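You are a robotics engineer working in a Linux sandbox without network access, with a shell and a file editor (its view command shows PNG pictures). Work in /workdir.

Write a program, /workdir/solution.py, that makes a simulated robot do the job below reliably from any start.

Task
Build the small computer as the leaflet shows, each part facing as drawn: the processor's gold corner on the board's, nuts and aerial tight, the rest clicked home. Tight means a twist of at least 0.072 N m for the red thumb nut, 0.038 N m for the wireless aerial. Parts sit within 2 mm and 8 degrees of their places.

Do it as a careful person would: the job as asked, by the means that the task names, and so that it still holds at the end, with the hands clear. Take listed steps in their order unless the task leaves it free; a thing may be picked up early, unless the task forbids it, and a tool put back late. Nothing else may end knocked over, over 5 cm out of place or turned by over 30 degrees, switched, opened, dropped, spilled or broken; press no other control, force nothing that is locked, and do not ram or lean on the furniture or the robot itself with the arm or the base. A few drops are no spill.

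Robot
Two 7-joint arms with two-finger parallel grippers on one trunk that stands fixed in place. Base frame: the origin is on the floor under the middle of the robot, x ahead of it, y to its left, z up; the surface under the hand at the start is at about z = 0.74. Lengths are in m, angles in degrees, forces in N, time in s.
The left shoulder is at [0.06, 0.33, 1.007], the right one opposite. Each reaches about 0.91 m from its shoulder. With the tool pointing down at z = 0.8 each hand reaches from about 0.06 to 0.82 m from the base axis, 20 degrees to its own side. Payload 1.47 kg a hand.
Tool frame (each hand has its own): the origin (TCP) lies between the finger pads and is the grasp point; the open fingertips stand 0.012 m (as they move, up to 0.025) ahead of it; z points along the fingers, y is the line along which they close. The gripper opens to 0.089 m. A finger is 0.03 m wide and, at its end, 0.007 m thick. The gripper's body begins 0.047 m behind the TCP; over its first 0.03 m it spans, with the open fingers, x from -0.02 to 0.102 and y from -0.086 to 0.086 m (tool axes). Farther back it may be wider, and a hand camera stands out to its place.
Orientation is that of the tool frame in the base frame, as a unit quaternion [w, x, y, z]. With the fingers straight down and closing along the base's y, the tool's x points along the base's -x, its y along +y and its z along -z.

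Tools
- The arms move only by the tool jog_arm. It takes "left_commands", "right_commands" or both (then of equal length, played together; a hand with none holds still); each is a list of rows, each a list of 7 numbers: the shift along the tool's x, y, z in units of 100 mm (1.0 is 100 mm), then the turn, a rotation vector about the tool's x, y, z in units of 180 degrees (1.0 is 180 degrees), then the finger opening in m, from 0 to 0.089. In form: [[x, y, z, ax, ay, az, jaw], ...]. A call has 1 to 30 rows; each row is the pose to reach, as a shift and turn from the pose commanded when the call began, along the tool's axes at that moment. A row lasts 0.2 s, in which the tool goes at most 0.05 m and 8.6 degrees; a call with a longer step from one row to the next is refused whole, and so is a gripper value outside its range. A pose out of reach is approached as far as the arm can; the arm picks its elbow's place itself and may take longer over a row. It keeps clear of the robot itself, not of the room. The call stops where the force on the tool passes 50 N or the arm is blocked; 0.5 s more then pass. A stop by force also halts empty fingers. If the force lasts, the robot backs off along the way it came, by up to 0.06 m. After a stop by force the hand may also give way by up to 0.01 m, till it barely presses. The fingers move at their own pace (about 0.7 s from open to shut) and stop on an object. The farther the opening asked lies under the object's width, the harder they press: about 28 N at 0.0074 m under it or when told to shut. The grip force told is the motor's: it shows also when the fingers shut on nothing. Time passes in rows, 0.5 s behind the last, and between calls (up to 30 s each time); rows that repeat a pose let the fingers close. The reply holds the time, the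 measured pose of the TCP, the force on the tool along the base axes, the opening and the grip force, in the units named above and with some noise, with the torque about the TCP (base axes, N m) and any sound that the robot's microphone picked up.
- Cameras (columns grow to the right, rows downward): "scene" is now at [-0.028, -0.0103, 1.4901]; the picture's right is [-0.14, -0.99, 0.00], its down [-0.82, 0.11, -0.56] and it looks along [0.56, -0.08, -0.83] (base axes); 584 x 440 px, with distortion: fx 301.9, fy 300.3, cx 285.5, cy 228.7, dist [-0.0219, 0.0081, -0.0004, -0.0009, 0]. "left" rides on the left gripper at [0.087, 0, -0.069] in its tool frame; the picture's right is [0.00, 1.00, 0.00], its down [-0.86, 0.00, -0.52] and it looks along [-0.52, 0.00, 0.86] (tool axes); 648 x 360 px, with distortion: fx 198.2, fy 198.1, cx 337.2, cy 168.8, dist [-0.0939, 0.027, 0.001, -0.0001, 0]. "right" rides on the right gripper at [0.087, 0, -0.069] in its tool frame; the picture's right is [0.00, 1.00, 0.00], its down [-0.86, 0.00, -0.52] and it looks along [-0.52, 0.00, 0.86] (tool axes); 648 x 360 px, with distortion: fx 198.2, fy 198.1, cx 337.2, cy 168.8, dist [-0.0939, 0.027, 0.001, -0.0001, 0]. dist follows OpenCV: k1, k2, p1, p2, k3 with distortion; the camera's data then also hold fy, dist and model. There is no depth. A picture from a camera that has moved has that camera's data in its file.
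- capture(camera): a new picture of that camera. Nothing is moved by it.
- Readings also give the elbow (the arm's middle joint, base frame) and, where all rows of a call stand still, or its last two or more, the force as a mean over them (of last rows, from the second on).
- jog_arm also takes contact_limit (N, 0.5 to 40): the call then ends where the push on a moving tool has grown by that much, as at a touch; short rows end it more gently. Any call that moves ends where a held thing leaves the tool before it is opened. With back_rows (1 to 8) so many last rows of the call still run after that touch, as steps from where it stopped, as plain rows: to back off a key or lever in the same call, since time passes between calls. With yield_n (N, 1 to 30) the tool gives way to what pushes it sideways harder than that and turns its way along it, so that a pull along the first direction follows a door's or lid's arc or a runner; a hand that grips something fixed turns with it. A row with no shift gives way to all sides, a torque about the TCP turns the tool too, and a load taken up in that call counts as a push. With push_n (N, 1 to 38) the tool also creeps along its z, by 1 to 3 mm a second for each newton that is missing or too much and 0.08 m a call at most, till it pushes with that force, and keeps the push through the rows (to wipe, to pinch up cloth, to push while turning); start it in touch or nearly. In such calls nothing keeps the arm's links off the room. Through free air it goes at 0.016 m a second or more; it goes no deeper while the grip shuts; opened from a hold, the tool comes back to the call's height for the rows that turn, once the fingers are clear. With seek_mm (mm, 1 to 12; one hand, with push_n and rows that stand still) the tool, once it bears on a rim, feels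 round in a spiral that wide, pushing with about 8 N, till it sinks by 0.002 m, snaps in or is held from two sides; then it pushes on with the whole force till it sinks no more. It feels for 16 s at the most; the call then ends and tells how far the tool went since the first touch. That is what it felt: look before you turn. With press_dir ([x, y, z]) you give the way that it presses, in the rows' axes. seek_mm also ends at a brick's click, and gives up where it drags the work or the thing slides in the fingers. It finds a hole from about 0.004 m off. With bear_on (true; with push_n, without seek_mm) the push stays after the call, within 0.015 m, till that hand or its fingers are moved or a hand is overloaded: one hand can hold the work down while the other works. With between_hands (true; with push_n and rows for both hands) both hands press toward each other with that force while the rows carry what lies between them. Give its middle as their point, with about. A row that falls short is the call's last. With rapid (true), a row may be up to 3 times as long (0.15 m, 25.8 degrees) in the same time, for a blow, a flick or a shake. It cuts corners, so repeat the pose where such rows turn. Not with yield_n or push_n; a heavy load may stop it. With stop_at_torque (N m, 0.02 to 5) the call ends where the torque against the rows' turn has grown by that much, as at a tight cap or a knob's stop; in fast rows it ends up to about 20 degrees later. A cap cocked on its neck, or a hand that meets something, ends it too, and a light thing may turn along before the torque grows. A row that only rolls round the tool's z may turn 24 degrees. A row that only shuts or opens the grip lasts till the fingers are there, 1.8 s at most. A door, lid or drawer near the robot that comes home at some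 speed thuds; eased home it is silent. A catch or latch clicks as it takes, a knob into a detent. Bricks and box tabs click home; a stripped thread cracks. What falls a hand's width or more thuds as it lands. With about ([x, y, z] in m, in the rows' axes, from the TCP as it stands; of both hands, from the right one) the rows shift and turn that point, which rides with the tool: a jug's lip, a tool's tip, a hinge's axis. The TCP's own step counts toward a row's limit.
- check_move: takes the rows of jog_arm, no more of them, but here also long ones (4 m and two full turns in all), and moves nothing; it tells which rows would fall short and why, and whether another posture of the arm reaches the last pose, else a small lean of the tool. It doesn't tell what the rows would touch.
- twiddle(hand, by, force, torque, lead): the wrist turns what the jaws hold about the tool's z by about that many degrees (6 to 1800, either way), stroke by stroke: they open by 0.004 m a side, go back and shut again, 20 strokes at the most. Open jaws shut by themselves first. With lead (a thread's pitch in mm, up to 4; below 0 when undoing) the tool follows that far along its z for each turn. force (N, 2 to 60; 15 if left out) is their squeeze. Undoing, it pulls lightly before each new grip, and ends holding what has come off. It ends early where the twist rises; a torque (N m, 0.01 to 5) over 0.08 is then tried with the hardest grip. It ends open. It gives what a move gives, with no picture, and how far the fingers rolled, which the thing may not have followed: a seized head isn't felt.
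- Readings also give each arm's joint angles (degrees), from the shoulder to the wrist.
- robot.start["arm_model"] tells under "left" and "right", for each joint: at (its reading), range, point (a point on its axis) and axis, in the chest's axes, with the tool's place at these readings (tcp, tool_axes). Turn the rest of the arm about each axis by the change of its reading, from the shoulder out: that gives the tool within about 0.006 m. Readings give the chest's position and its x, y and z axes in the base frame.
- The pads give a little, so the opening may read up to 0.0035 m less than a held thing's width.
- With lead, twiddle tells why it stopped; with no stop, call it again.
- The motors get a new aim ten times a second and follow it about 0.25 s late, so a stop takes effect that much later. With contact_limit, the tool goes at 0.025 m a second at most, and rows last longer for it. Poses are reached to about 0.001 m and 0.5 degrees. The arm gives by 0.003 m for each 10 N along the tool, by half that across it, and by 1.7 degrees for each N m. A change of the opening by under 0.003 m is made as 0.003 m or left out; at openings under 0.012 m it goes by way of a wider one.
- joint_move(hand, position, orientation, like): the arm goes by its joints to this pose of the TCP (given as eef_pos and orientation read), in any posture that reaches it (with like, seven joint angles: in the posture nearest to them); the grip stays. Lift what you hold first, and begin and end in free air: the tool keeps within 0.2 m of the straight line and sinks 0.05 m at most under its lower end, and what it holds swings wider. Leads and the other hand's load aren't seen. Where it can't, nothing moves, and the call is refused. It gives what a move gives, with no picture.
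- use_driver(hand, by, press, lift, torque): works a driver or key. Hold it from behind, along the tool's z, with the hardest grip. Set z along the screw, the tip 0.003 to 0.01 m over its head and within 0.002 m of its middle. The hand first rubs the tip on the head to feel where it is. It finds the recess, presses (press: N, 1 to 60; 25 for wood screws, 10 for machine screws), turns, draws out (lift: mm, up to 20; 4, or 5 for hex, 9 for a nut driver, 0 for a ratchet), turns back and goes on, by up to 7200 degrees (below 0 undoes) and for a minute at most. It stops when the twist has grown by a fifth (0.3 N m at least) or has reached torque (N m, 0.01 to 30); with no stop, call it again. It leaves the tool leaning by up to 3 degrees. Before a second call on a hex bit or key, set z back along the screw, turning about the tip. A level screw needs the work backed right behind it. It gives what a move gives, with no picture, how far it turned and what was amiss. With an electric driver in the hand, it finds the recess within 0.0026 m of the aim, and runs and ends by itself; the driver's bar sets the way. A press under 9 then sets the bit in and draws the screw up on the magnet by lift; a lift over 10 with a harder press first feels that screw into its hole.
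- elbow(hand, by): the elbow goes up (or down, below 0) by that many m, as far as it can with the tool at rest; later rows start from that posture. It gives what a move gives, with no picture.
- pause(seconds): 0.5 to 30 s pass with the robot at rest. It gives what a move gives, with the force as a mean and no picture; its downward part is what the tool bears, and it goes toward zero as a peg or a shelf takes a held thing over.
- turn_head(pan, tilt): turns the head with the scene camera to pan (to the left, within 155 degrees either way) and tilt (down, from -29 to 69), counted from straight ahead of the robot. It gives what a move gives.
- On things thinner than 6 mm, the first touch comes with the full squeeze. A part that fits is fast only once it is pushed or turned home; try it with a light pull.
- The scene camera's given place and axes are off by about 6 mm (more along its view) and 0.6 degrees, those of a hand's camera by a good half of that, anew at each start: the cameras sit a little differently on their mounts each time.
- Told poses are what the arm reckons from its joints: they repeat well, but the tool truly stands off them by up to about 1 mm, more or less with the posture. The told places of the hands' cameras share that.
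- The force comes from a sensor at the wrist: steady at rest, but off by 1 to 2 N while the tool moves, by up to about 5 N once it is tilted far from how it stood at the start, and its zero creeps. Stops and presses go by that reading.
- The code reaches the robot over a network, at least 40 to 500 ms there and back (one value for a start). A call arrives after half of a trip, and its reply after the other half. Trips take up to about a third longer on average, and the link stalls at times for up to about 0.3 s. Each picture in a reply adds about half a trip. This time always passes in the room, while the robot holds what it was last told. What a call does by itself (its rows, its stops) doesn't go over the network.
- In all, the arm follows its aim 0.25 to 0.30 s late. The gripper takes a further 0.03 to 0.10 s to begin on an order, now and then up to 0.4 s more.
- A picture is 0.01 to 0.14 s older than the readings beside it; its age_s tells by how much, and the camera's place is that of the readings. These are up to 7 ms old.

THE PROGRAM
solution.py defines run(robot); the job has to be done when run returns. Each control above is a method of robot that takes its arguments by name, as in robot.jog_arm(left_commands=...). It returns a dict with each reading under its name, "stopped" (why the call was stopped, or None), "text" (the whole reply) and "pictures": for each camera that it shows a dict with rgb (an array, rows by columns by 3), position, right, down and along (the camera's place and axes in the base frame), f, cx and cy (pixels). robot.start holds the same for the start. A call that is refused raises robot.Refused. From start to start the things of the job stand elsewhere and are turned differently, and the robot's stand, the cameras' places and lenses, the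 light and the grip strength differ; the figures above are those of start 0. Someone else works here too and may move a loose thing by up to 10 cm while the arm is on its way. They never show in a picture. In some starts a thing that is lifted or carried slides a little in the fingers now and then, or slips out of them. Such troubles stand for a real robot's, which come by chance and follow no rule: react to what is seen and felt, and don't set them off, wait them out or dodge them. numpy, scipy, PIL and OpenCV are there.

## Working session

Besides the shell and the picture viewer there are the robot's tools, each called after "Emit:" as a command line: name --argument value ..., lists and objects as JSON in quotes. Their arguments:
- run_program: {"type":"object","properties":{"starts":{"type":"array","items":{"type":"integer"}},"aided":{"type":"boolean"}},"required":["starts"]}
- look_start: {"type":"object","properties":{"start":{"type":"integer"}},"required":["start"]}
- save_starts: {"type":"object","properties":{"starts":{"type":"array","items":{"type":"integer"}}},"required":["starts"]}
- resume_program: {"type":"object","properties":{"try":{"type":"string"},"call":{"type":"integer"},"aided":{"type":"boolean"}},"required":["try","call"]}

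Start 0 reads:
time: 0.0
left_eef_pos: [0.3607, 0.1522, 1.0893]
left_orientation: [0.0, 0.001, 1.0, 0.0]
left_force: [0.0, 0.0, 0.0]
left_wrist_torque: [0.0, 0.0, 0.0]
left_width: 0.0887
left_grasp_force: 0.1
left_joint angles: [61.5, -27.7, -23.3, 120.6, -10.6, 85.2, -138.6]
left_elbow: [0.0341, 0.4221, 1.2889]
right_eef_pos: [0.4305, -0.1702, 1.0603]
right_orientation: [0.001, 0.0, 1.0, 0.0]
right_force: [0.0, 0.0, 0.0]
right_wrist_torque: [0.0, 0.0, 0.0]
right_width: 0.0887
right_grasp_force: 0.0
right_joint angles: [84.4, -25.2, -49.6, 116.2, -19.2, 81.3, -139.4]
right_elbow: [0.09, -0.4281, 1.2869]
chest position: [0.0001, -0.0001, 1.0069]
chest axes: [[1.0, -0.0004, 0.0], [0.0004, 1.0, 0.0], [0.0, 0.0, 1.0]]
head pan, tilt: [-7.9, 55.6]
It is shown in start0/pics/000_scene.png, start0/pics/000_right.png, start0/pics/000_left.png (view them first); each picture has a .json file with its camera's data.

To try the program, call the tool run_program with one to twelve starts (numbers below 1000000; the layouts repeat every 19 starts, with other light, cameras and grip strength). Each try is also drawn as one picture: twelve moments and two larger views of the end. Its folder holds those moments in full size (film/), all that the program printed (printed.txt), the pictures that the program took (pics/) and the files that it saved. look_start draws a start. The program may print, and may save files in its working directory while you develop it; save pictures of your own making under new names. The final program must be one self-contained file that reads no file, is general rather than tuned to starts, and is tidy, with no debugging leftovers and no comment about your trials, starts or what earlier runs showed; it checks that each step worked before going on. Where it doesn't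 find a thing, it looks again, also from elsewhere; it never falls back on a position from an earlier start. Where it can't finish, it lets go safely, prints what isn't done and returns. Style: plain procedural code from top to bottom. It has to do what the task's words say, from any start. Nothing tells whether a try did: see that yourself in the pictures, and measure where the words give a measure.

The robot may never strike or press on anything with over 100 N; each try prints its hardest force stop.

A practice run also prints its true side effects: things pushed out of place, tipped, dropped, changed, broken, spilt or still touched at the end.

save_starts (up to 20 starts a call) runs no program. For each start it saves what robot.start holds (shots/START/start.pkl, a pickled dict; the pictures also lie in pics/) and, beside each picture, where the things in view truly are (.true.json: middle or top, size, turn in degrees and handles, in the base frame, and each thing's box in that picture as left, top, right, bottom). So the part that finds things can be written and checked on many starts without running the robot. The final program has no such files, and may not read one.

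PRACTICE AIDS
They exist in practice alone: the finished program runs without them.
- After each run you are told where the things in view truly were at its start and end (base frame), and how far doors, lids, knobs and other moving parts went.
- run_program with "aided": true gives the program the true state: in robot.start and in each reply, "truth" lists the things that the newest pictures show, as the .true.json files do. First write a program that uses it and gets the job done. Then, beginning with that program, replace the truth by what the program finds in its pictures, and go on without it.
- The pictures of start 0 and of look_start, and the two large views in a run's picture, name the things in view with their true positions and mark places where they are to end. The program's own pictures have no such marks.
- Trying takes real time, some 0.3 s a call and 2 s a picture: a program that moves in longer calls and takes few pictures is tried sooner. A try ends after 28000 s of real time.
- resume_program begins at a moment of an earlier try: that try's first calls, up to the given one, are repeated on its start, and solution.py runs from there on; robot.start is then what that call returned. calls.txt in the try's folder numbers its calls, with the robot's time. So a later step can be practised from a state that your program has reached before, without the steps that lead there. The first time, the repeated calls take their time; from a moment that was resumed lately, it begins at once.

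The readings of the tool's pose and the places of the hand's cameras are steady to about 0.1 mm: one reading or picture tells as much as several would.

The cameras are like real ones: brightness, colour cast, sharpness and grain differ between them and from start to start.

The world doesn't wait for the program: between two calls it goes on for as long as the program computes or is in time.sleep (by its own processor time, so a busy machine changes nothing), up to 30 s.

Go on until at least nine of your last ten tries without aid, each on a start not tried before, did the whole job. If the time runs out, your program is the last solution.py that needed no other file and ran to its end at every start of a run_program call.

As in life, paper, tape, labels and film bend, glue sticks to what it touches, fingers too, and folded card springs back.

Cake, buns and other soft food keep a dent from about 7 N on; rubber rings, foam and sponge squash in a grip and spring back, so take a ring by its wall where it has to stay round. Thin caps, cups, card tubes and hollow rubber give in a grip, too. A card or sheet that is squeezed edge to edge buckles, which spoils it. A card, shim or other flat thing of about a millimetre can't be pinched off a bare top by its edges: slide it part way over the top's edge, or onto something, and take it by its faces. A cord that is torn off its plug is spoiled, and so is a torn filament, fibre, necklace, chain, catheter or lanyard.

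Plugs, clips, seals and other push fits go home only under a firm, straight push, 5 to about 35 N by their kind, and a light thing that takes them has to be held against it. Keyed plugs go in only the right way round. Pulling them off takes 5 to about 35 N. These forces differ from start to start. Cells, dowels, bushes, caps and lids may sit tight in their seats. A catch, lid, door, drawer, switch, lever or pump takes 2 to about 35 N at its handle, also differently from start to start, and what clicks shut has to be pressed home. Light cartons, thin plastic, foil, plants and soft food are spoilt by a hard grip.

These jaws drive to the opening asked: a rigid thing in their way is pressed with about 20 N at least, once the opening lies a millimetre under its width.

```bash
cd /workdir; ls -laR . | head -50; cat start0/pics/*.json; nproc; free -g; python3 -c "import cv2,scipy,numpy;print(cv2.__version__,scipy.__version__,numpy.__version__)"
```

```text
.:
total 16
drwxr-xr-x  4 agent agent 4096 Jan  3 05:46 .
drwxr-xr-x 22 root  root  4096 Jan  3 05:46 ..
drwxr-xr-x  2 agent agent 4096 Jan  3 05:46 pics
drwxr-xr-x  3 agent agent 4096 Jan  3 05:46 start0

./pics:
total 8
drwxr-xr-x 2 agent agent 4096 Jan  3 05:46 .
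drwxr-xr-x 4 agent agent 4096 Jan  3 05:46 ..

./start0:
total 12
drwxr-xr-x 3 agent agent 4096 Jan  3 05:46 .
drwxr-xr-x 4 agent agent 4096 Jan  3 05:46 ..
drwxr-xr-x 2 agent agent 4096 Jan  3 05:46 pics

./start0/pics:
total 1028
drwxr-xr-x 2 agent agent   4096 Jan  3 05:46 .
drwxr-xr-x 3 agent agent   4096 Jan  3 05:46 ..
-rw-r--r-- 1 agent agent    272 Jan  1  1970 000_left.json
-rw-r--r-- 1 agent agent 342624 Jan  1  1970 000_left.png
-rw-r--r-- 1 agent agent    270 Jan  1  1970 000_right.json
-rw-r--r-- 1 agent agent 357888 Jan  1  1970 000_right.png
-rw-r--r-- 1 agent agent    280 Jan  1  1970 000_scene.json
-rw-r--r-- 1 agent agent 324591 Jan  1  1970 000_scene.png
{"position": [0.2743, 0.1512, 1.1584], "right": [0.0008, 1.0, 0.0008], "down": [0.8553, -0.0011, 0.5183], "along": [0.5183, 0.0003, -0.8553], "f": 198.2, "cx": 337.2, "cy": 168.8, "fy": 198.1, "dist": [-0.0939, 0.027, 0.001, -0.0001, 0], "model": "radial", "age_s": 0.034}{"position": [0.3435, -0.1705, 1.1293], "right": [0.0007, 1.0, 0.0005], "down": [0.8547, -0.0008, 0.5191], "along": [0.5192, 0.0, -0.8547], "f": 198.2, "cx": 337.2, "cy": 168.8, "fy": 198.1, "dist": [-0.0939, 0.027, 0.001, -0.0001, 0], "model": "radial", "age_s": 0.031}{"position": [-0.028, -0.0103, 1.4901], "right": [-0.1386, -0.9903, 0.0], "down": [-0.8173, 0.1144, -0.5648], "along": [0.5594, -0.0783, -0.8252], "f": 301.9, "cx": 285.5, "cy": 228.7, "fy": 300.3, "dist": [-0.0219, 0.0081, -0.0004, -0.0009, 0], "model": "radial", "age_s": 0.029}2
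               total        used        free      shared  buff/cache   available
Mem:               3           0           3           0           0           3
Swap:              0           0           0
4.12.0 1.16.1 2.3.5
```

View /workdir/start0/pics/000_scene.png

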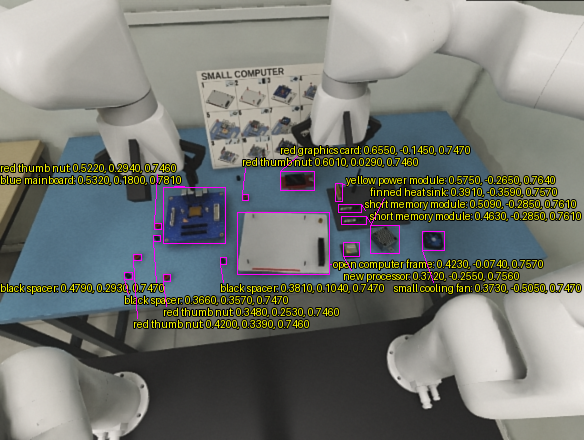

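View /workdir/start0/pics/000_right.png

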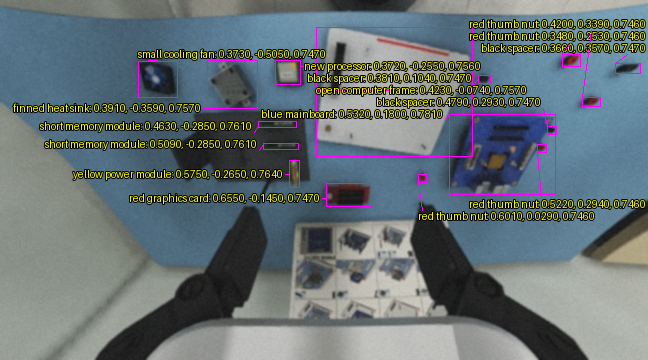

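View /workdir/start0/pics/000_left.png

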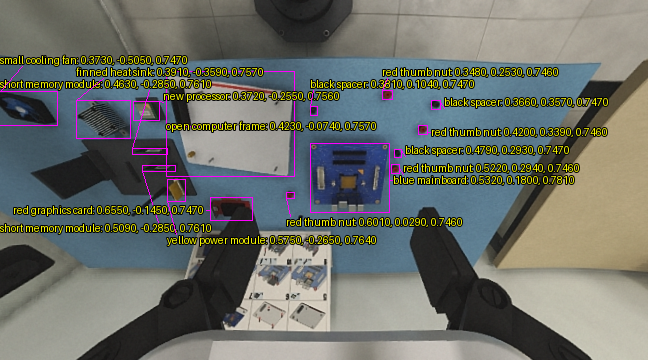

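Emit:
save_starts --starts '[0,1,2,3,4,5,6,7,8,9,10,11,12,13,14,15,16,17,18]'

```text
shots/0: start.pkl, pics/000_scene.true.json, pics/000_right.true.json, pics/000_left.true.json
shots/1: start.pkl, pics/000_scene.true.json, pics/000_right.true.json, pics/000_left.true.json
shots/2: start.pkl, pics/000_scene.true.json, pics/000_right.true.json, pics/000_left.true.json
shots/3: start.pkl, pics/000_scene.true.json, pics/000_right.true.json, pics/000_left.true.json
shots/4: start.pkl, pics/000_scene.true.json, pics/000_right.true.json, pics/000_left.true.json
shots/5: start.pkl, pics/000_scene.true.json, pics/000_right.true.json, pics/000_left.true.json
shots/6: start.pkl, pics/000_scene.true.json, pics/000_right.true.json, pics/000_left.true.json
shots/7: start.pkl, pics/000_scene.true.json, pics/000_right.true.json, pics/000_left.true.json
shots/8: start.pkl, pics/000_scene.true.json, pics/000_right.true.json, pics/000_left.true.json
shots/9: start.pkl, pics/000_scene.true.json, pics/000_right.true.json, pics/000_left.true.json
shots/10: start.pkl, pics/000_scene.true.json, pics/000_right.true.json, pics/000_left.true.json
shots/11: start.pkl, pics/000_scene.true.json, pics/000_right.true.json, pics/000_left.true.json
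shots/12: start.pkl, pics/000_scene.true.json, pics/000_right.true.json, pics/000_left.true.json
shots/13: start.pkl, pics/000_scene.true.json, pics/000_right.true.json, pics/000_left.true.json
shots/14: start.pkl, pics/000_scene.true.json, pics/000_right.true.json, pics/000_left.true.json
shots/15: start.pkl, pics/000_scene.true.json, pics/000_right.true.json, pics/000_left.true.json
shots/16: start.pkl, pics/000_scene.true.json, pics/000_right.true.json, pics/000_left.true.json
shots/17: start.pkl, pics/000_scene.true.json, pics/000_right.true.json, pics/000_left.true.json
shots/18: start.pkl, pics/000_scene.true.json, pics/000_right.true.json, pics/000_left.true.json
```

```bash
cd /workdir; ls -la shots/0 shots/0/pics; cat shots/0/pics/000_scene.true.json | python3 -m json.tool --compact; python3 -c "
import pickle
d=pickle.load(open('shots/0/start.pkl','rb'))
for k,v in d.items():
    if k!='pictures': print(k,v)
for k,v in d['pictures'].items():
    print(k,{a:(b if a!='rgb' else b.shape) for a,b in v.items()})
"
```

```text
shots/0:
total 2140
drwxr-xr-x  3 agent agent    4096 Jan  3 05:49 .
drwxr-xr-x 21 agent agent    4096 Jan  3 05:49 ..
drwxr-xr-x  2 agent agent    4096 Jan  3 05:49 pics
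-rw-r--r--  1 agent agent 2175619 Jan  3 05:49 start.pkl

shots/0/pics:
total 984
drwxr-xr-x 2 agent agent   4096 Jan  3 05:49 .
drwxr-xr-x 3 agent agent   4096 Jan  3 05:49 ..
-rw-r--r-- 1 agent agent    272 Jan  1  1970 000_left.json
-rw-r--r-- 1 agent agent 323463 Jan  1  1970 000_left.png
-rw-r--r-- 1 agent agent   2838 Jan  1  1970 000_left.true.json
-rw-r--r-- 1 agent agent    270 Jan  1  1970 000_right.json
-rw-r--r-- 1 agent agent 340153 Jan  1  1970 000_right.png
-rw-r--r-- 1 agent agent   2831 Jan  1  1970 000_right.true.json
-rw-r--r-- 1 agent agent    280 Jan  1  1970 000_scene.json
-rw-r--r-- 1 agent agent 304828 Jan  1  1970 000_scene.png
-rw-r--r-- 1 agent agent   2844 Jan  1  1970 000_scene.true.json
{"time_s":0.0,"things":[{"name":"open computer frame","centre":[0.423,-0.074,0.757],"size":[0.25,0.2,0.035],"yaw":-99.0,"tilt":0,"foot_top_z":[0.74,0.775],"box":[237,212,329,274]},{"name":"blue mainboard","centre":[0.532,0.18,0.781],"size":[0.17,0.17,0.032],"yaw":-90.0,"tilt":0,"foot_top_z":[0.765,0.797],"box":[163,187,225,243]},{"name":"new processor","centre":[0.372,-0.255,0.756],"size":[0.038,0.038,0.005],"yaw":-90.0,"tilt":0,"foot_top_z":[0.754,0.759],"box":[343,242,359,256]},{"name":"black spacer","centre":[0.381,0.104,0.747],"size":[0.013,0.013,0.014],"yaw":161.0,"tilt":0,"foot_top_z":[0.74,0.754],"box":[220,257,226,264]},{"name":"black spacer","centre":[0.479,0.293,0.747],"size":[0.013,0.013,0.014],"yaw":-15.0,"tilt":0,"foot_top_z":[0.74,0.754],"box":[153,235,160,241]},{"name":"black spacer","centre":[0.366,0.357,0.747],"size":[0.013,0.013,0.014],"yaw":0.0,"tilt":0,"foot_top_z":[0.74,0.754],"box":[124,272,132,279]},{"name":"red thumb nut","centre":[0.348,0.253,0.746],"size":[0.016,0.016,0.013],"yaw":-136.0,"tilt":0,"foot_top_z":[0.74,0.753],"box":[163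,274,170,281]},{"name":"red thumb nut","centre":[0.522,0.294,0.746],"size":[0.016,0.016,0.013],"yaw":-5.0,"tilt":0,"foot_top_z":[0.74,0.753],"box":[154,223,161,229]},{"name":"red thumb nut","centre":[0.601,0.029,0.746],"size":[0.016,0.016,0.013],"yaw":-34.0,"tilt":0,"foot_top_z":[0.74,0.753],"box":[242,194,248,200]},{"name":"red thumb nut","centre":[0.42,0.339,0.746],"size":[0.016,0.016,0.013],"yaw":-136.0,"tilt":0,"foot_top_z":[0.74,0.753],"box":[133,254,141,260]},{"name":"short memory module","centre":[0.463,-0.285,0.761],"size":[0.068,0.004,0.03],"yaw":-90.0,"tilt":0,"foot_top_z":[0.746,0.776],"box":[341,216,366,224]},{"name":"short memory module","centre":[0.509,-0.285,0.761],"size":[0.068,0.004,0.03],"yaw":-90.0,"tilt":0,"foot_top_z":[0.746,0.776],"box":[338,204,361,212]},{"name":"finned heat sink","centre":[0.391,-0.359,0.757],"size":[0.084,0.054,0.035],"yaw":-157.0,"tilt":0,"foot_top_z":[0.74,0.775],"box":[370,225,399,253]},{"name":"small cooling fan","centre":[0.373,-0.505,0.747],"size":[0.05,0.05,0.015],"yaw":-104.0,"tilt":0,"foot_top_z":[0.74,0.755],"box":[422,231,444,250]},{"name":"yellow power module","centre":[0.575,-0.265,0.764],"size":[0.01,0.05,0.04],"yaw":-90.0,"tilt":0,"foot_top_z":[0.744,0.784],"box":[335,183,342,201]},{"name":"red graphics card","centre":[0.655,-0.145,0.747],"size":[0.018,0.107,0.07],"yaw":87.0,"tilt":90,"foot_top_z":[0.737,0.758],"box":[280,171,314,190]}]}
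stopped None
text time: 0.0
left_eef_pos: [0.3607, 0.1522, 1.0893]
left_orientation: [0.0, 0.001, 1.0, 0.0]
left_force: [0.0, 0.0, 0.0]
left_wrist_torque: [0.0, 0.0, 0.0]
left_width: 0.0887
left_grasp_force: 0.1
left_joint angles: [61.5, -27.7, -23.3, 120.6, -10.6, 85.2, -138.6]
left_elbow: [0.0341, 0.4221, 1.2889]
right_eef_pos: [0.4305, -0.1702, 1.0603]
right_orientation: [0.001, 0.0, 1.0, 0.0]
right_force: [0.0, 0.0, 0.0]
right_wrist_torque: [0.0, 0.0, 0.0]
right_width: 0.0887
right_grasp_force: 0.0
right_joint angles: [84.4, -25.2, -49.6, 116.2, -19.2, 81.3, -139.4]
right_elbow: [0.09, -0.4281, 1.2869]
chest position: [0.0001, -0.0001, 1.0069]
chest axes: [[1.0, -0.0004, 0.0], [0.0004, 1.0, 0.0], [0.0, 0.0, 1.0]]
head pan, tilt: [-7.9, 55.6]
time 0.0
left_eef_pos [0.3607, 0.1522, 1.0893]
left_orientation [0.0, 0.001, 1.0, 0.0]
left_force [0.0, 0.0, 0.0]
left_wrist_torque [0.0, 0.0, 0.0]
left_width 0.0887
left_grasp_force 0.1
left_joint angles [61.5, -27.7, -23.3, 120.6, -10.6, 85.2, -138.6]
left_elbow [0.0341, 0.4221, 1.2889]
right_eef_pos [0.4305, -0.1702, 1.0603]
right_orientation [0.001, 0.0, 1.0, 0.0]
right_force [0.0, 0.0, 0.0]
right_wrist_torque [0.0, 0.0, 0.0]
right_width 0.0887
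right_grasp_force 0.0
right_joint angles [84.4, -25.2, -49.6, 116.2, -19.2, 81.3, -139.4]
right_elbow [0.09, -0.4281, 1.2869]
chest position [0.0001, -0.0001, 1.0069]
chest axes [[1.0, -0.0004, 0.0], [0.0004, 1.0, 0.0], [0.0, 0.0, 1.0]]
head pan, tilt [-7.9, 55.6]
arm_model {'left': {'at': [61.46, -27.67, -23.35, 120.58, -10.64, 85.23, -138.6], 'range': [[-175.0, 175.0], [-116.0, 118.0], [-175.0, 175.0], [-3.0, 181.0], [-175.0, 175.0], [-95.0, 178.0], [-175.0, 175.0]], 'point': [[0.06, 0.33, 0.0], [0.06, 0.33, 0.0], [-0.005, 0.4495, 0.2595], [0.0337, 0.422, 0.2819], [0.3038, 0.2026, 0.3292], [0.3038, 0.2026, 0.3292], [0.3607, 0.1523, 0.2321]], 'axis': [[0.0, 0.0, -1.0], [0.8785, 0.4777, 0.0], [0.2218, -0.4079, -0.8856], [0.6389, 0.7469, -0.184], [-0.747, 0.6596, 0.0835], [0.6619, 0.7496, 0.0], [0.0003, -0.0003, 1.0]], 'slides': [False, False, False, False, False, False, False], 'tcp': [0.3607, 0.1524, 0.0823], 'tool_axes': [[-1.0, 0.0007, 0.0003], [0.0007, 1.0, 0.0003], [-0.0003, 0.0003, -1.0]]}, 'right': {'at': [84.39, -25.25, -49.64, 116.18, -19.24, 81.26, -139.35], 'range': [[-175.0, 175.0], [-116.0, 118.0], [-175.0, 175.0], [-3.0, 181.0], [-175.0, 175.0], [-95.0, 178.0], [-175.0, 175.0]], 'point': [[0.06, -0.33, 0.0], [0.06, -0.33, 0.0], [0.0478, -0.4544, 0.265], [0.0906, -0.4277, 0.2795], [0.3726, -0.2194, 0.3001], [0.3726, -0.2194, 0.3001], [0.4304, -0.1699, 0.2032]], 'axis': [[0.0, 0.0, 1.0], [-0.9952, 0.0978, 0.0], [-0.0417, -0.4245, 0.9045], [-0.5771, 0.7492, 0.325], [0.7504, 0.6435, -0.1511], [-0.6511, 0.759, -0.0007], [0.0011, 0.0, -1.0]], 'slides': [False, False, False, False, False, False, False], 'tcp': [0.4305, -0.17, 0.0534], 'tool_axes': [[-1.0, 0.0005, -0.0011], [0.0005, 1.0, 0.0], [0.0011, 0.0, -1.0]]}}
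scene {'position': array([-0.028 , -0.0103,  1.4901]), 'right': array([-0.1386, -0.9903,  0.    ]), 'down': array([-0.8173,  0.1144, -0.5648]), 'along': array([ 0.5594, -0.0783, -0.8252]), 'f': 301.9, 'cx': 285.5, 'cy': 228.7, 'fy': 300.3, 'dist': array([-0.0219,  0.0081, -0.0004, -0.0009,  0.    ]), 'model': 'radial', 'age_s': 0.029, 'rgb': (440, 584, 3)}
right {'position': array([ 0.3435, -0.1705,  1.1293]), 'right': array([7.e-04, 1.e+00, 5.e-04]), 'down': array([ 8.547e-01, -8.000e-04,  5.191e-01]), 'along': array([ 0.5192,  0.    , -0.8547]), 'f': 198.2, 'cx': 337.2, 'cy': 168.8, 'fy': 198.1, 'dist': array([-0.0939,  0.027 ,  0.001 , -0.0001,  0.    ]), 'model': 'radial', 'age_s': 0.031, 'rgb': (360, 648, 3)}
left {'position': array([0.2743, 0.1512, 1.1584]), 'right': array([8.e-04, 1.e+00, 8.e-04]), 'down': array([ 0.8553, -0.0011,  0.5183]), 'along': array([ 5.183e-01,  3.000e-04, -8.553e-01]), 'f': 198.2, 'cx': 337.2, 'cy': 168.8, 'fy': 198.1, 'dist': array([-0.0939,  0.027 ,  0.001 , -0.0001,  0.    ]), 'model': 'radial', 'age_s': 0.034, 'rgb': (360, 648, 3)}
```

Emit:
look_start --start 1

```text
time: 0.0
left_eef_pos: [0.4458, 0.1243, 1.0086]
left_orientation: [0.0, 0.0, 1.0, -0.001]
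left_force: [0.0, 0.0, 0.0]
left_wrist_torque: [0.0, 0.0, 0.0]
left_width: 0.0888
left_grasp_force: 0.0
left_joint angles: [40.6, -7.8, -11.9, 118.4, -1.6, 69.1, -150.6]
left_elbow: [0.0758, 0.331, 1.304]
right_eef_pos: [0.4305, -0.1704, 1.056]
right_orientation: [0.001, 0.0, 1.0, 0.0]
right_force: [0.0, 0.0, 0.0]
right_wrist_torque: [0.0, 0.0, 0.0]
right_width: 0.0888
right_grasp_force: 0.0
right_joint angles: [84.4, -25.4, -49.8, 116.9, -19.5, 80.6, -139.2]
right_elbow: [0.0908, -0.429, 1.2861]
chest position: [-0.0, 0.0, 1.0068]
chest axes: [[1.0, -0.0004, 0.0], [0.0004, 1.0, 0.0], [0.0, 0.0, 1.0]]
head pan, tilt: [-2.2, 61.8]
pictures: runs/002_start1/pics/000_scene.png, runs/002_start1/pics/000_right.png, runs/002_start1/pics/000_left.png
```

```bash
cd /workdir; cat > /tmp/m.py <<'E'
import cv2,numpy as np,sys
ims=[cv2.imread(f'shots/{i}/pics/000_scene.png') for i in range(19)]
print([i.shape for i in ims])
for k in range(0,19,6):
    s=[cv2.resize(i,(584,440)) for i in ims[k:k+6]]
    while len(s)<6: s.append(np.zeros_like(s[0]))
    cv2.imwrite(f'pics/m{k//6}.png',np.vstack([np.hstack(s[:3]),np.hstack(s[3:])]))
E
python3 /tmp/m.py; python3 - <<'E'
import json,pickle
for i in range(19):
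    T={}
    for c in ['scene','left','right']:
        for t in json.load(open(f'/workdir/shots/{i}/pics/000_{c}.true.json'))['things']:
            T[(t['name'],tuple(t['centre']))]=t
    d=pickle.load(open(f'/workdir/shots/{i}/start.pkl','rb'))
    print('==',i,d['left_eef_pos'],d['right_eef_pos'],d['chest position'],d['head pan, tilt'],[(k,v['f'],v['rgb'].shape[:2]) for k,v in d['pictures'].items()])
    if i<5:
      for k in sorted(T):
        t=T[k]; print('   ',t['name'],t['centre'],t['size'],t['yaw'],t['tilt'],t['foot_top_z'],{a:b for a,b in t.items() if a not in ('name','centre','size','yaw','tilt','foot_top_z','box')})
E
```

```text
[(440, 584, 3), (440, 584, 3), (440, 584, 3), (440, 584, 3), (440, 584, 3), (440, 584, 3), (440, 584, 3), (440, 584, 3), (440, 584, 3), (440, 584, 3), (440, 584, 3), (440, 584, 3), (440, 584, 3), (440, 584, 3), (440, 584, 3), (440, 584, 3), (440, 584, 3), (440, 584, 3), (440, 584, 3)]
== 0 [0.3607, 0.1522, 1.0893] [0.4305, -0.1702, 1.0603] [0.0001, -0.0001, 1.0069] [-7.9, 55.6] [('scene', 301.9, (440, 584)), ('right', 198.2, (360, 648)), ('left', 198.2, (360, 648))]
    black spacer [0.366, 0.357, 0.747] [0.013, 0.013, 0.014] 0.0 0 [0.74, 0.754] {}
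    black spacer [0.381, 0.104, 0.747] [0.013, 0.013, 0.014] 161.0 0 [0.74, 0.754] {}
    black spacer [0.479, 0.293, 0.747] [0.013, 0.013, 0.014] -15.0 0 [0.74, 0.754] {}
    blue mainboard [0.532, 0.18, 0.781] [0.17, 0.17, 0.032] -90.0 0 [0.765, 0.797] {}
    finned heat sink [0.391, -0.359, 0.757] [0.084, 0.054, 0.035] -157.0 0 [0.74, 0.775] {}
    new processor [0.372, -0.255, 0.756] [0.038, 0.038, 0.005] -90.0 0 [0.754, 0.759] {}
    open computer frame [0.423, -0.074, 0.757] [0.25, 0.2, 0.035] -99.0 0 [0.74, 0.775] {}
    red graphics card [0.655, -0.145, 0.747] [0.018, 0.107, 0.07] 87.0 90 [0.737, 0.758] {}
    red thumb nut [0.348, 0.253, 0.746] [0.016, 0.016, 0.013] -136.0 0 [0.74, 0.753] {}
    red thumb nut [0.42, 0.339, 0.746] [0.016, 0.016, 0.013] -136.0 0 [0.74, 0.753] {}
    red thumb nut [0.522, 0.294, 0.746] [0.016, 0.016, 0.013] -5.0 0 [0.74, 0.753] {}
    red thumb nut [0.601, 0.029, 0.746] [0.016, 0.016, 0.013] -34.0 0 [0.74, 0.753] {}
    short memory module [0.463, -0.285, 0.761] [0.068, 0.004, 0.03] -90.0 0 [0.746, 0.776] {}
    short memory module [0.509, -0.285, 0.761] [0.068, 0.004, 0.03] -90.0 0 [0.746, 0.776] {}
    small cooling fan [0.373, -0.505, 0.747] [0.05, 0.05, 0.015] -104.0 0 [0.74, 0.755] {}
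    yellow power module [0.575, -0.265, 0.764] [0.01, 0.05, 0.04] -90.0 0 [0.744, 0.784] {}
== 1 [0.4458, 0.1243, 1.0086] [0.4305, -0.1704, 1.056] [-0.0, 0.0, 1.0068] [-2.2, 61.8] [('scene', 240.2, (440, 584)), ('right', 198.2, (360, 648)), ('left', 198.2, (360, 648))]
    black spacer [0.266, 0.198, 0.747] [0.013, 0.013, 0.014] 71.0 0 [0.74, 0.754] {}
    black spacer [0.309, 0.237, 0.747] [0.013, 0.013, 0.014] -13.0 0 [0.74, 0.754] {}
    black spacer [0.31, 0.472, 0.747] [0.013, 0.013, 0.014] -108.0 0 [0.74, 0.754] {}
    black spacer [0.482, 0.201, 0.747] [0.013, 0.013, 0.014] 69.0 0 [0.74, 0.754] {}
    blue mainboard [0.432, 0.33, 0.781] [0.17, 0.17, 0.032] -90.0 0 [0.765, 0.797] {}
    finned heat sink [0.45, -0.404, 0.757] [0.084, 0.054, 0.035] 113.0 0 [0.74, 0.775] {}
    new processor [0.272, -0.105, 0.756] [0.038, 0.038, 0.005] -90.0 0 [0.754, 0.759] {}
    open computer frame [0.422, 0.055, 0.757] [0.25, 0.2, 0.035] -8.0 0 [0.74, 0.775] {}
    red thumb nut [0.202, 0.013, 0.746] [0.016, 0.016, 0.013] -127.0 0 [0.74, 0.753] {}
    red thumb nut [0.211, 0.4, 0.746] [0.016, 0.016, 0.013] 8.0 0 [0.74, 0.753] {}
    red thumb nut [0.229, 0.134, 0.746] [0.016, 0.016, 0.013] -45.0 0 [0.74, 0.753] {}
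    red thumb nut [0.243, 0.326, 0.746] [0.016, 0.016, 0.013] -36.0 0 [0.74, 0.753] {}
    short memory module [0.363, -0.135, 0.761] [0.068, 0.004, 0.03] -90.0 0 [0.746, 0.776] {}
    short memory module [0.409, -0.135, 0.761] [0.068, 0.004, 0.03] -90.0 0 [0.746, 0.776] {}
    small cooling fan [0.28, -0.387, 0.747] [0.05, 0.05, 0.015] -3.0 0 [0.74, 0.755] {}
    yellow power module [0.475, -0.115, 0.764] [0.01, 0.05, 0.04] -90.0 0 [0.744, 0.784] {}
== 2 [0.4839, 0.2264, 0.9914] [0.4282, -0.1754, 1.0156] [0.0, 0.0002, 1.0069] [-3.7, 54.9] [('scene', 280.0, (440, 584)), ('right', 198.2, (360, 648)), ('left', 198.2, (360, 648))]
    black spacer [0.382, 0.254, 0.747] [0.013, 0.013, 0.014] -164.0 0 [0.74, 0.754] {}
    black spacer [0.408, 0.299, 0.747] [0.013, 0.013, 0.014] 125.0 0 [0.74, 0.754] {}
    black spacer [0.416, 0.424, 0.747] [0.013, 0.013, 0.014] -86.0 0 [0.74, 0.754] {}
    black spacer [0.592, -0.117, 0.747] [0.013, 0.013, 0.014] 119.0 0 [0.74, 0.754] {}
    blue mainboard [0.532, 0.23, 0.781] [0.17, 0.17, 0.032] -90.0 0 [0.765, 0.797] {}
    finned heat sink [0.377, -0.388, 0.757] [0.084, 0.054, 0.035] 12.0 0 [0.74, 0.775] {}
    new processor [0.372, -0.205, 0.756] [0.038, 0.038, 0.005] -90.0 0 [0.754, 0.759] {}
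    open computer frame [0.454, -0.025, 0.757] [0.25, 0.2, 0.035] -95.0 0 [0.74, 0.775] {}
    red thumb nut [0.337, 0.382, 0.746] [0.016, 0.016, 0.013] -95.0 0 [0.74, 0.753] {}
    red thumb nut [0.376, 0.143, 0.746] [0.016, 0.016, 0.013] -146.0 0 [0.74, 0.753] {}
    red thumb nut [0.413, 0.153, 0.746] [0.016, 0.016, 0.013] 153.0 0 [0.74, 0.753] {}
    red thumb nut [0.526, 0.41, 0.746] [0.016, 0.016, 0.013] 167.0 0 [0.74, 0.753] {}
    short memory module [0.463, -0.235, 0.761] [0.068, 0.004, 0.03] -90.0 0 [0.746, 0.776] {}
    short memory module [0.509, -0.235, 0.761] [0.068, 0.004, 0.03] -90.0 0 [0.746, 0.776] {}
    small cooling fan [0.476, -0.536, 0.747] [0.05, 0.05, 0.015] -90.0 0 [0.74, 0.755] {}
    yellow power module [0.575, -0.215, 0.764] [0.01, 0.05, 0.04] -90.0 0 [0.744, 0.784] {}
== 3 [0.4184, 0.1985, 1.0887] [0.4363, -0.1539, 1.0543] [-0.0001, -0.0, 1.0069] [-6.8, 61.6] [('scene', 278.5, (440, 584)), ('right', 198.2, (360, 648)), ('left', 198.2, (360, 648))]
    black spacer [0.212, 0.322, 0.747] [0.013, 0.013, 0.014] -24.0 0 [0.74, 0.754] {}
    black spacer [0.359, 0.326, 0.747] [0.013, 0.013, 0.014] 170.0 0 [0.74, 0.754] {}
    black spacer [0.55, 0.265, 0.747] [0.013, 0.013, 0.014] -28.0 0 [0.74, 0.754] {}
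    black spacer [0.561, 0.177, 0.747] [0.013, 0.013, 0.014] -7.0 0 [0.74, 0.754] {}
    blue mainboard [0.432, 0.23, 0.781] [0.17, 0.17, 0.032] -90.0 0 [0.765, 0.797] {}
    finned heat sink [0.26, -0.366, 0.757] [0.084, 0.054, 0.035] -69.0 0 [0.74, 0.775] {}
    new processor [0.272, -0.205, 0.756] [0.038, 0.038, 0.005] -90.0 0 [0.754, 0.759] {}
    open computer frame [0.397, -0.014, 0.757] [0.25, 0.2, 0.035] -90.0 0 [0.74, 0.775] {}
    red thumb nut [0.197, 0.095, 0.746] [0.016, 0.016, 0.013] -98.0 0 [0.74, 0.753] {}
    red thumb nut [0.228, 0.139, 0.746] [0.016, 0.016, 0.013] 35.0 0 [0.74, 0.753] {}
    red thumb nut [0.255, -0.001, 0.746] [0.016, 0.016, 0.013] 160.0 0 [0.74, 0.753] {}
    red thumb nut [0.536, 0.09, 0.746] [0.016, 0.016, 0.013] 162.0 0 [0.74, 0.753] {}
    short memory module [0.363, -0.235, 0.761] [0.068, 0.004, 0.03] -90.0 0 [0.746, 0.776] {}
    short memory module [0.409, -0.235, 0.761] [0.068, 0.004, 0.03] -90.0 0 [0.746, 0.776] {}
    small cooling fan [0.344, -0.505, 0.747] [0.05, 0.05, 0.015] 76.0 0 [0.74, 0.755] {}
    yellow power module [0.475, -0.215, 0.764] [0.01, 0.05, 0.04] -90.0 0 [0.744, 0.784] {}
== 4 [0.442, 0.2429, 0.9913] [0.3647, -0.1425, 1.0853] [-0.0, -0.0001, 1.007] [1.1, 55.8] [('scene', 233.2, (440, 584)), ('right', 198.2, (360, 648)), ('left', 198.2, (360, 648))]
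    black spacer [0.362, 0.483, 0.747] [0.013, 0.013, 0.014] 170.0 0 [0.74, 0.754] {}
    black spacer [0.428, 0.419, 0.747] [0.013, 0.013, 0.014] -136.0 0 [0.74, 0.754] {}
    black spacer [0.476, 0.393, 0.747] [0.013, 0.013, 0.014] -25.0 0 [0.74, 0.754] {}
    black spacer [0.643, 0.228, 0.747] [0.013, 0.013, 0.014] 40.0 0 [0.74, 0.754] {}
    blue mainboard [0.532, 0.28, 0.781] [0.17, 0.17, 0.032] -90.0 0 [0.765, 0.797] {}
    finned heat sink [0.498, -0.457, 0.757] [0.084, 0.054, 0.035] -156.0 0 [0.74, 0.775] {}
    new processor [0.372, -0.155, 0.756] [0.038, 0.038, 0.005] -90.0 0 [0.754, 0.759] {}
    open computer frame [0.452, 0.004, 0.757] [0.25, 0.2, 0.035] -6.0 0 [0.74, 0.775] {}
    red thumb nut [0.343, 0.151, 0.746] [0.016, 0.016, 0.013] 23.0 0 [0.74, 0.753] {}
    red thumb nut [0.38, 0.167, 0.746] [0.016, 0.016, 0.013] -81.0 0 [0.74, 0.753] {}
    red thumb nut [0.396, 0.263, 0.746] [0.016, 0.016, 0.013] -70.0 0 [0.74, 0.753] {}
    red thumb nut [0.591, 0.15, 0.746] [0.016, 0.016, 0.013] 10.0 0 [0.74, 0.753] {}
    short memory module [0.463, -0.185, 0.761] [0.068, 0.004, 0.03] -90.0 0 [0.746, 0.776] {}
    short memory module [0.509, -0.185, 0.761] [0.068, 0.004, 0.03] -90.0 0 [0.746, 0.776] {}
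    small cooling fan [0.384, -0.429, 0.747] [0.05, 0.05, 0.015] -83.0 0 [0.74, 0.755] {}
    yellow power module [0.575, -0.165, 0.764] [0.01, 0.05, 0.04] -90.0 0 [0.744, 0.784] {}
== 5 [0.4232, 0.1877, 1.0781] [0.4406, -0.1428, 1.005] [0.0001, -0.0, 1.0069] [-6.2, 59.1] [('scene', 277.3, (440, 584)), ('right', 198.2, (360, 648)), ('left', 198.2, (360, 648))]
== 6 [0.4905, 0.3121, 1.0373] [0.4469, -0.1188, 1.0326] [-0.0002, 0.0001, 1.0069] [6.1, 65.0] [('scene', 304.4, (440, 584)), ('right', 198.2, (360, 648)), ('left', 198.2, (360, 648))]
== 7 [0.4282, 0.1753, 1.0685] [0.4389, -0.1477, 1.0487] [0.0, -0.0001, 1.0068] [-2.5, 56.2] [('scene', 283.6, (440, 584)), ('right', 198.2, (360, 648)), ('left', 198.2, (360, 648))]
== 8 [0.4419, 0.2999, 1.0249] [0.3845, -0.0733, 1.0565] [0.0, 0.0, 1.0069] [7.4, 59.2] [('scene', 284.2, (440, 584)), ('right', 198.2, (360, 648)), ('left', 198.2, (360, 648))]
== 9 [0.4359, 0.1556, 0.9959] [0.4624, -0.2269, 1.008] [0.0, 0.0001, 1.0071] [-3.8, 60.5] [('scene', 239.8, (440, 584)), ('right', 198.2, (360, 648)), ('left', 198.2, (360, 648))]
== 10 [0.5016, 0.1819, 0.9814] [0.4163, -0.2008, 1.023] [0.0001, -0.0001, 1.007] [-3.4, 55.6] [('scene', 279.3, (440, 584)), ('right', 198.2, (360, 648)), ('left', 198.2, (360, 648))]
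== 11 [0.3686, 0.134, 1.0866] [0.4344, -0.1589, 1.0427] [-0.0001, 0.0002, 1.0069] [-4.5, 59.5] [('scene', 284.4, (440, 584)), ('right', 198.2, (360, 648)), ('left', 198.2, (360, 648))]
== 12 [0.5628, 0.2287, 0.995] [0.4084, -0.217, 1.0431] [0.0, -0.0001, 1.007] [-8.0, 59.4] [('scene', 305.2, (440, 584)), ('right', 198.2, (360, 648)), ('left', 198.2, (360, 648))]
== 13 [0.405, 0.2243, 1.0323] [0.5675, -0.2698, 0.9836] [-0.0002, -0.0001, 1.007] [4.3, 51.9] [('scene', 302.1, (440, 584)), ('right', 198.2, (360, 648)), ('left', 198.2, (360, 648))]
== 14 [0.3906, 0.0325, 1.0899] [0.3846, -0.2574, 1.0897] [-0.0001, -0.0, 1.0071] [-14.4, 58.8] [('scene', 241.2, (440, 584)), ('right', 198.2, (360, 648)), ('left', 198.2, (360, 648))]
== 15 [0.4496, 0.2799, 1.0041] [0.443, -0.1342, 1.0454] [-0.0002, 0.0, 1.0071] [-7.7, 59.8] [('scene', 296.0, (440, 584)), ('right', 198.2, (360, 648)), ('left', 198.2, (360, 648))]
== 16 [0.4433, 0.1319, 1.0526] [0.3822, -0.2604, 1.08] [-0.0, 0.0, 1.0068] [1.6, 59.6] [('scene', 234.2, (440, 584)), ('right', 198.2, (360, 648)), ('left', 198.2, (360, 648))]
== 17 [0.4441, 0.1306, 0.9936] [0.4376, -0.2768, 1.0231] [0.0002, -0.0001, 1.0069] [-1.4, 61.4] [('scene', 296.7, (440, 584)), ('right', 198.2, (360, 648)), ('left', 198.2, (360, 648))]
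== 18 [0.4294, 0.1724, 1.01] [0.4395, -0.1443, 1.0624] [-0.0001, -0.0001, 1.007] [-9.7, 61.7] [('scene', 305.7, (440, 584)), ('right', 198.2, (360, 648)), ('left', 198.2, (360, 648))]
```

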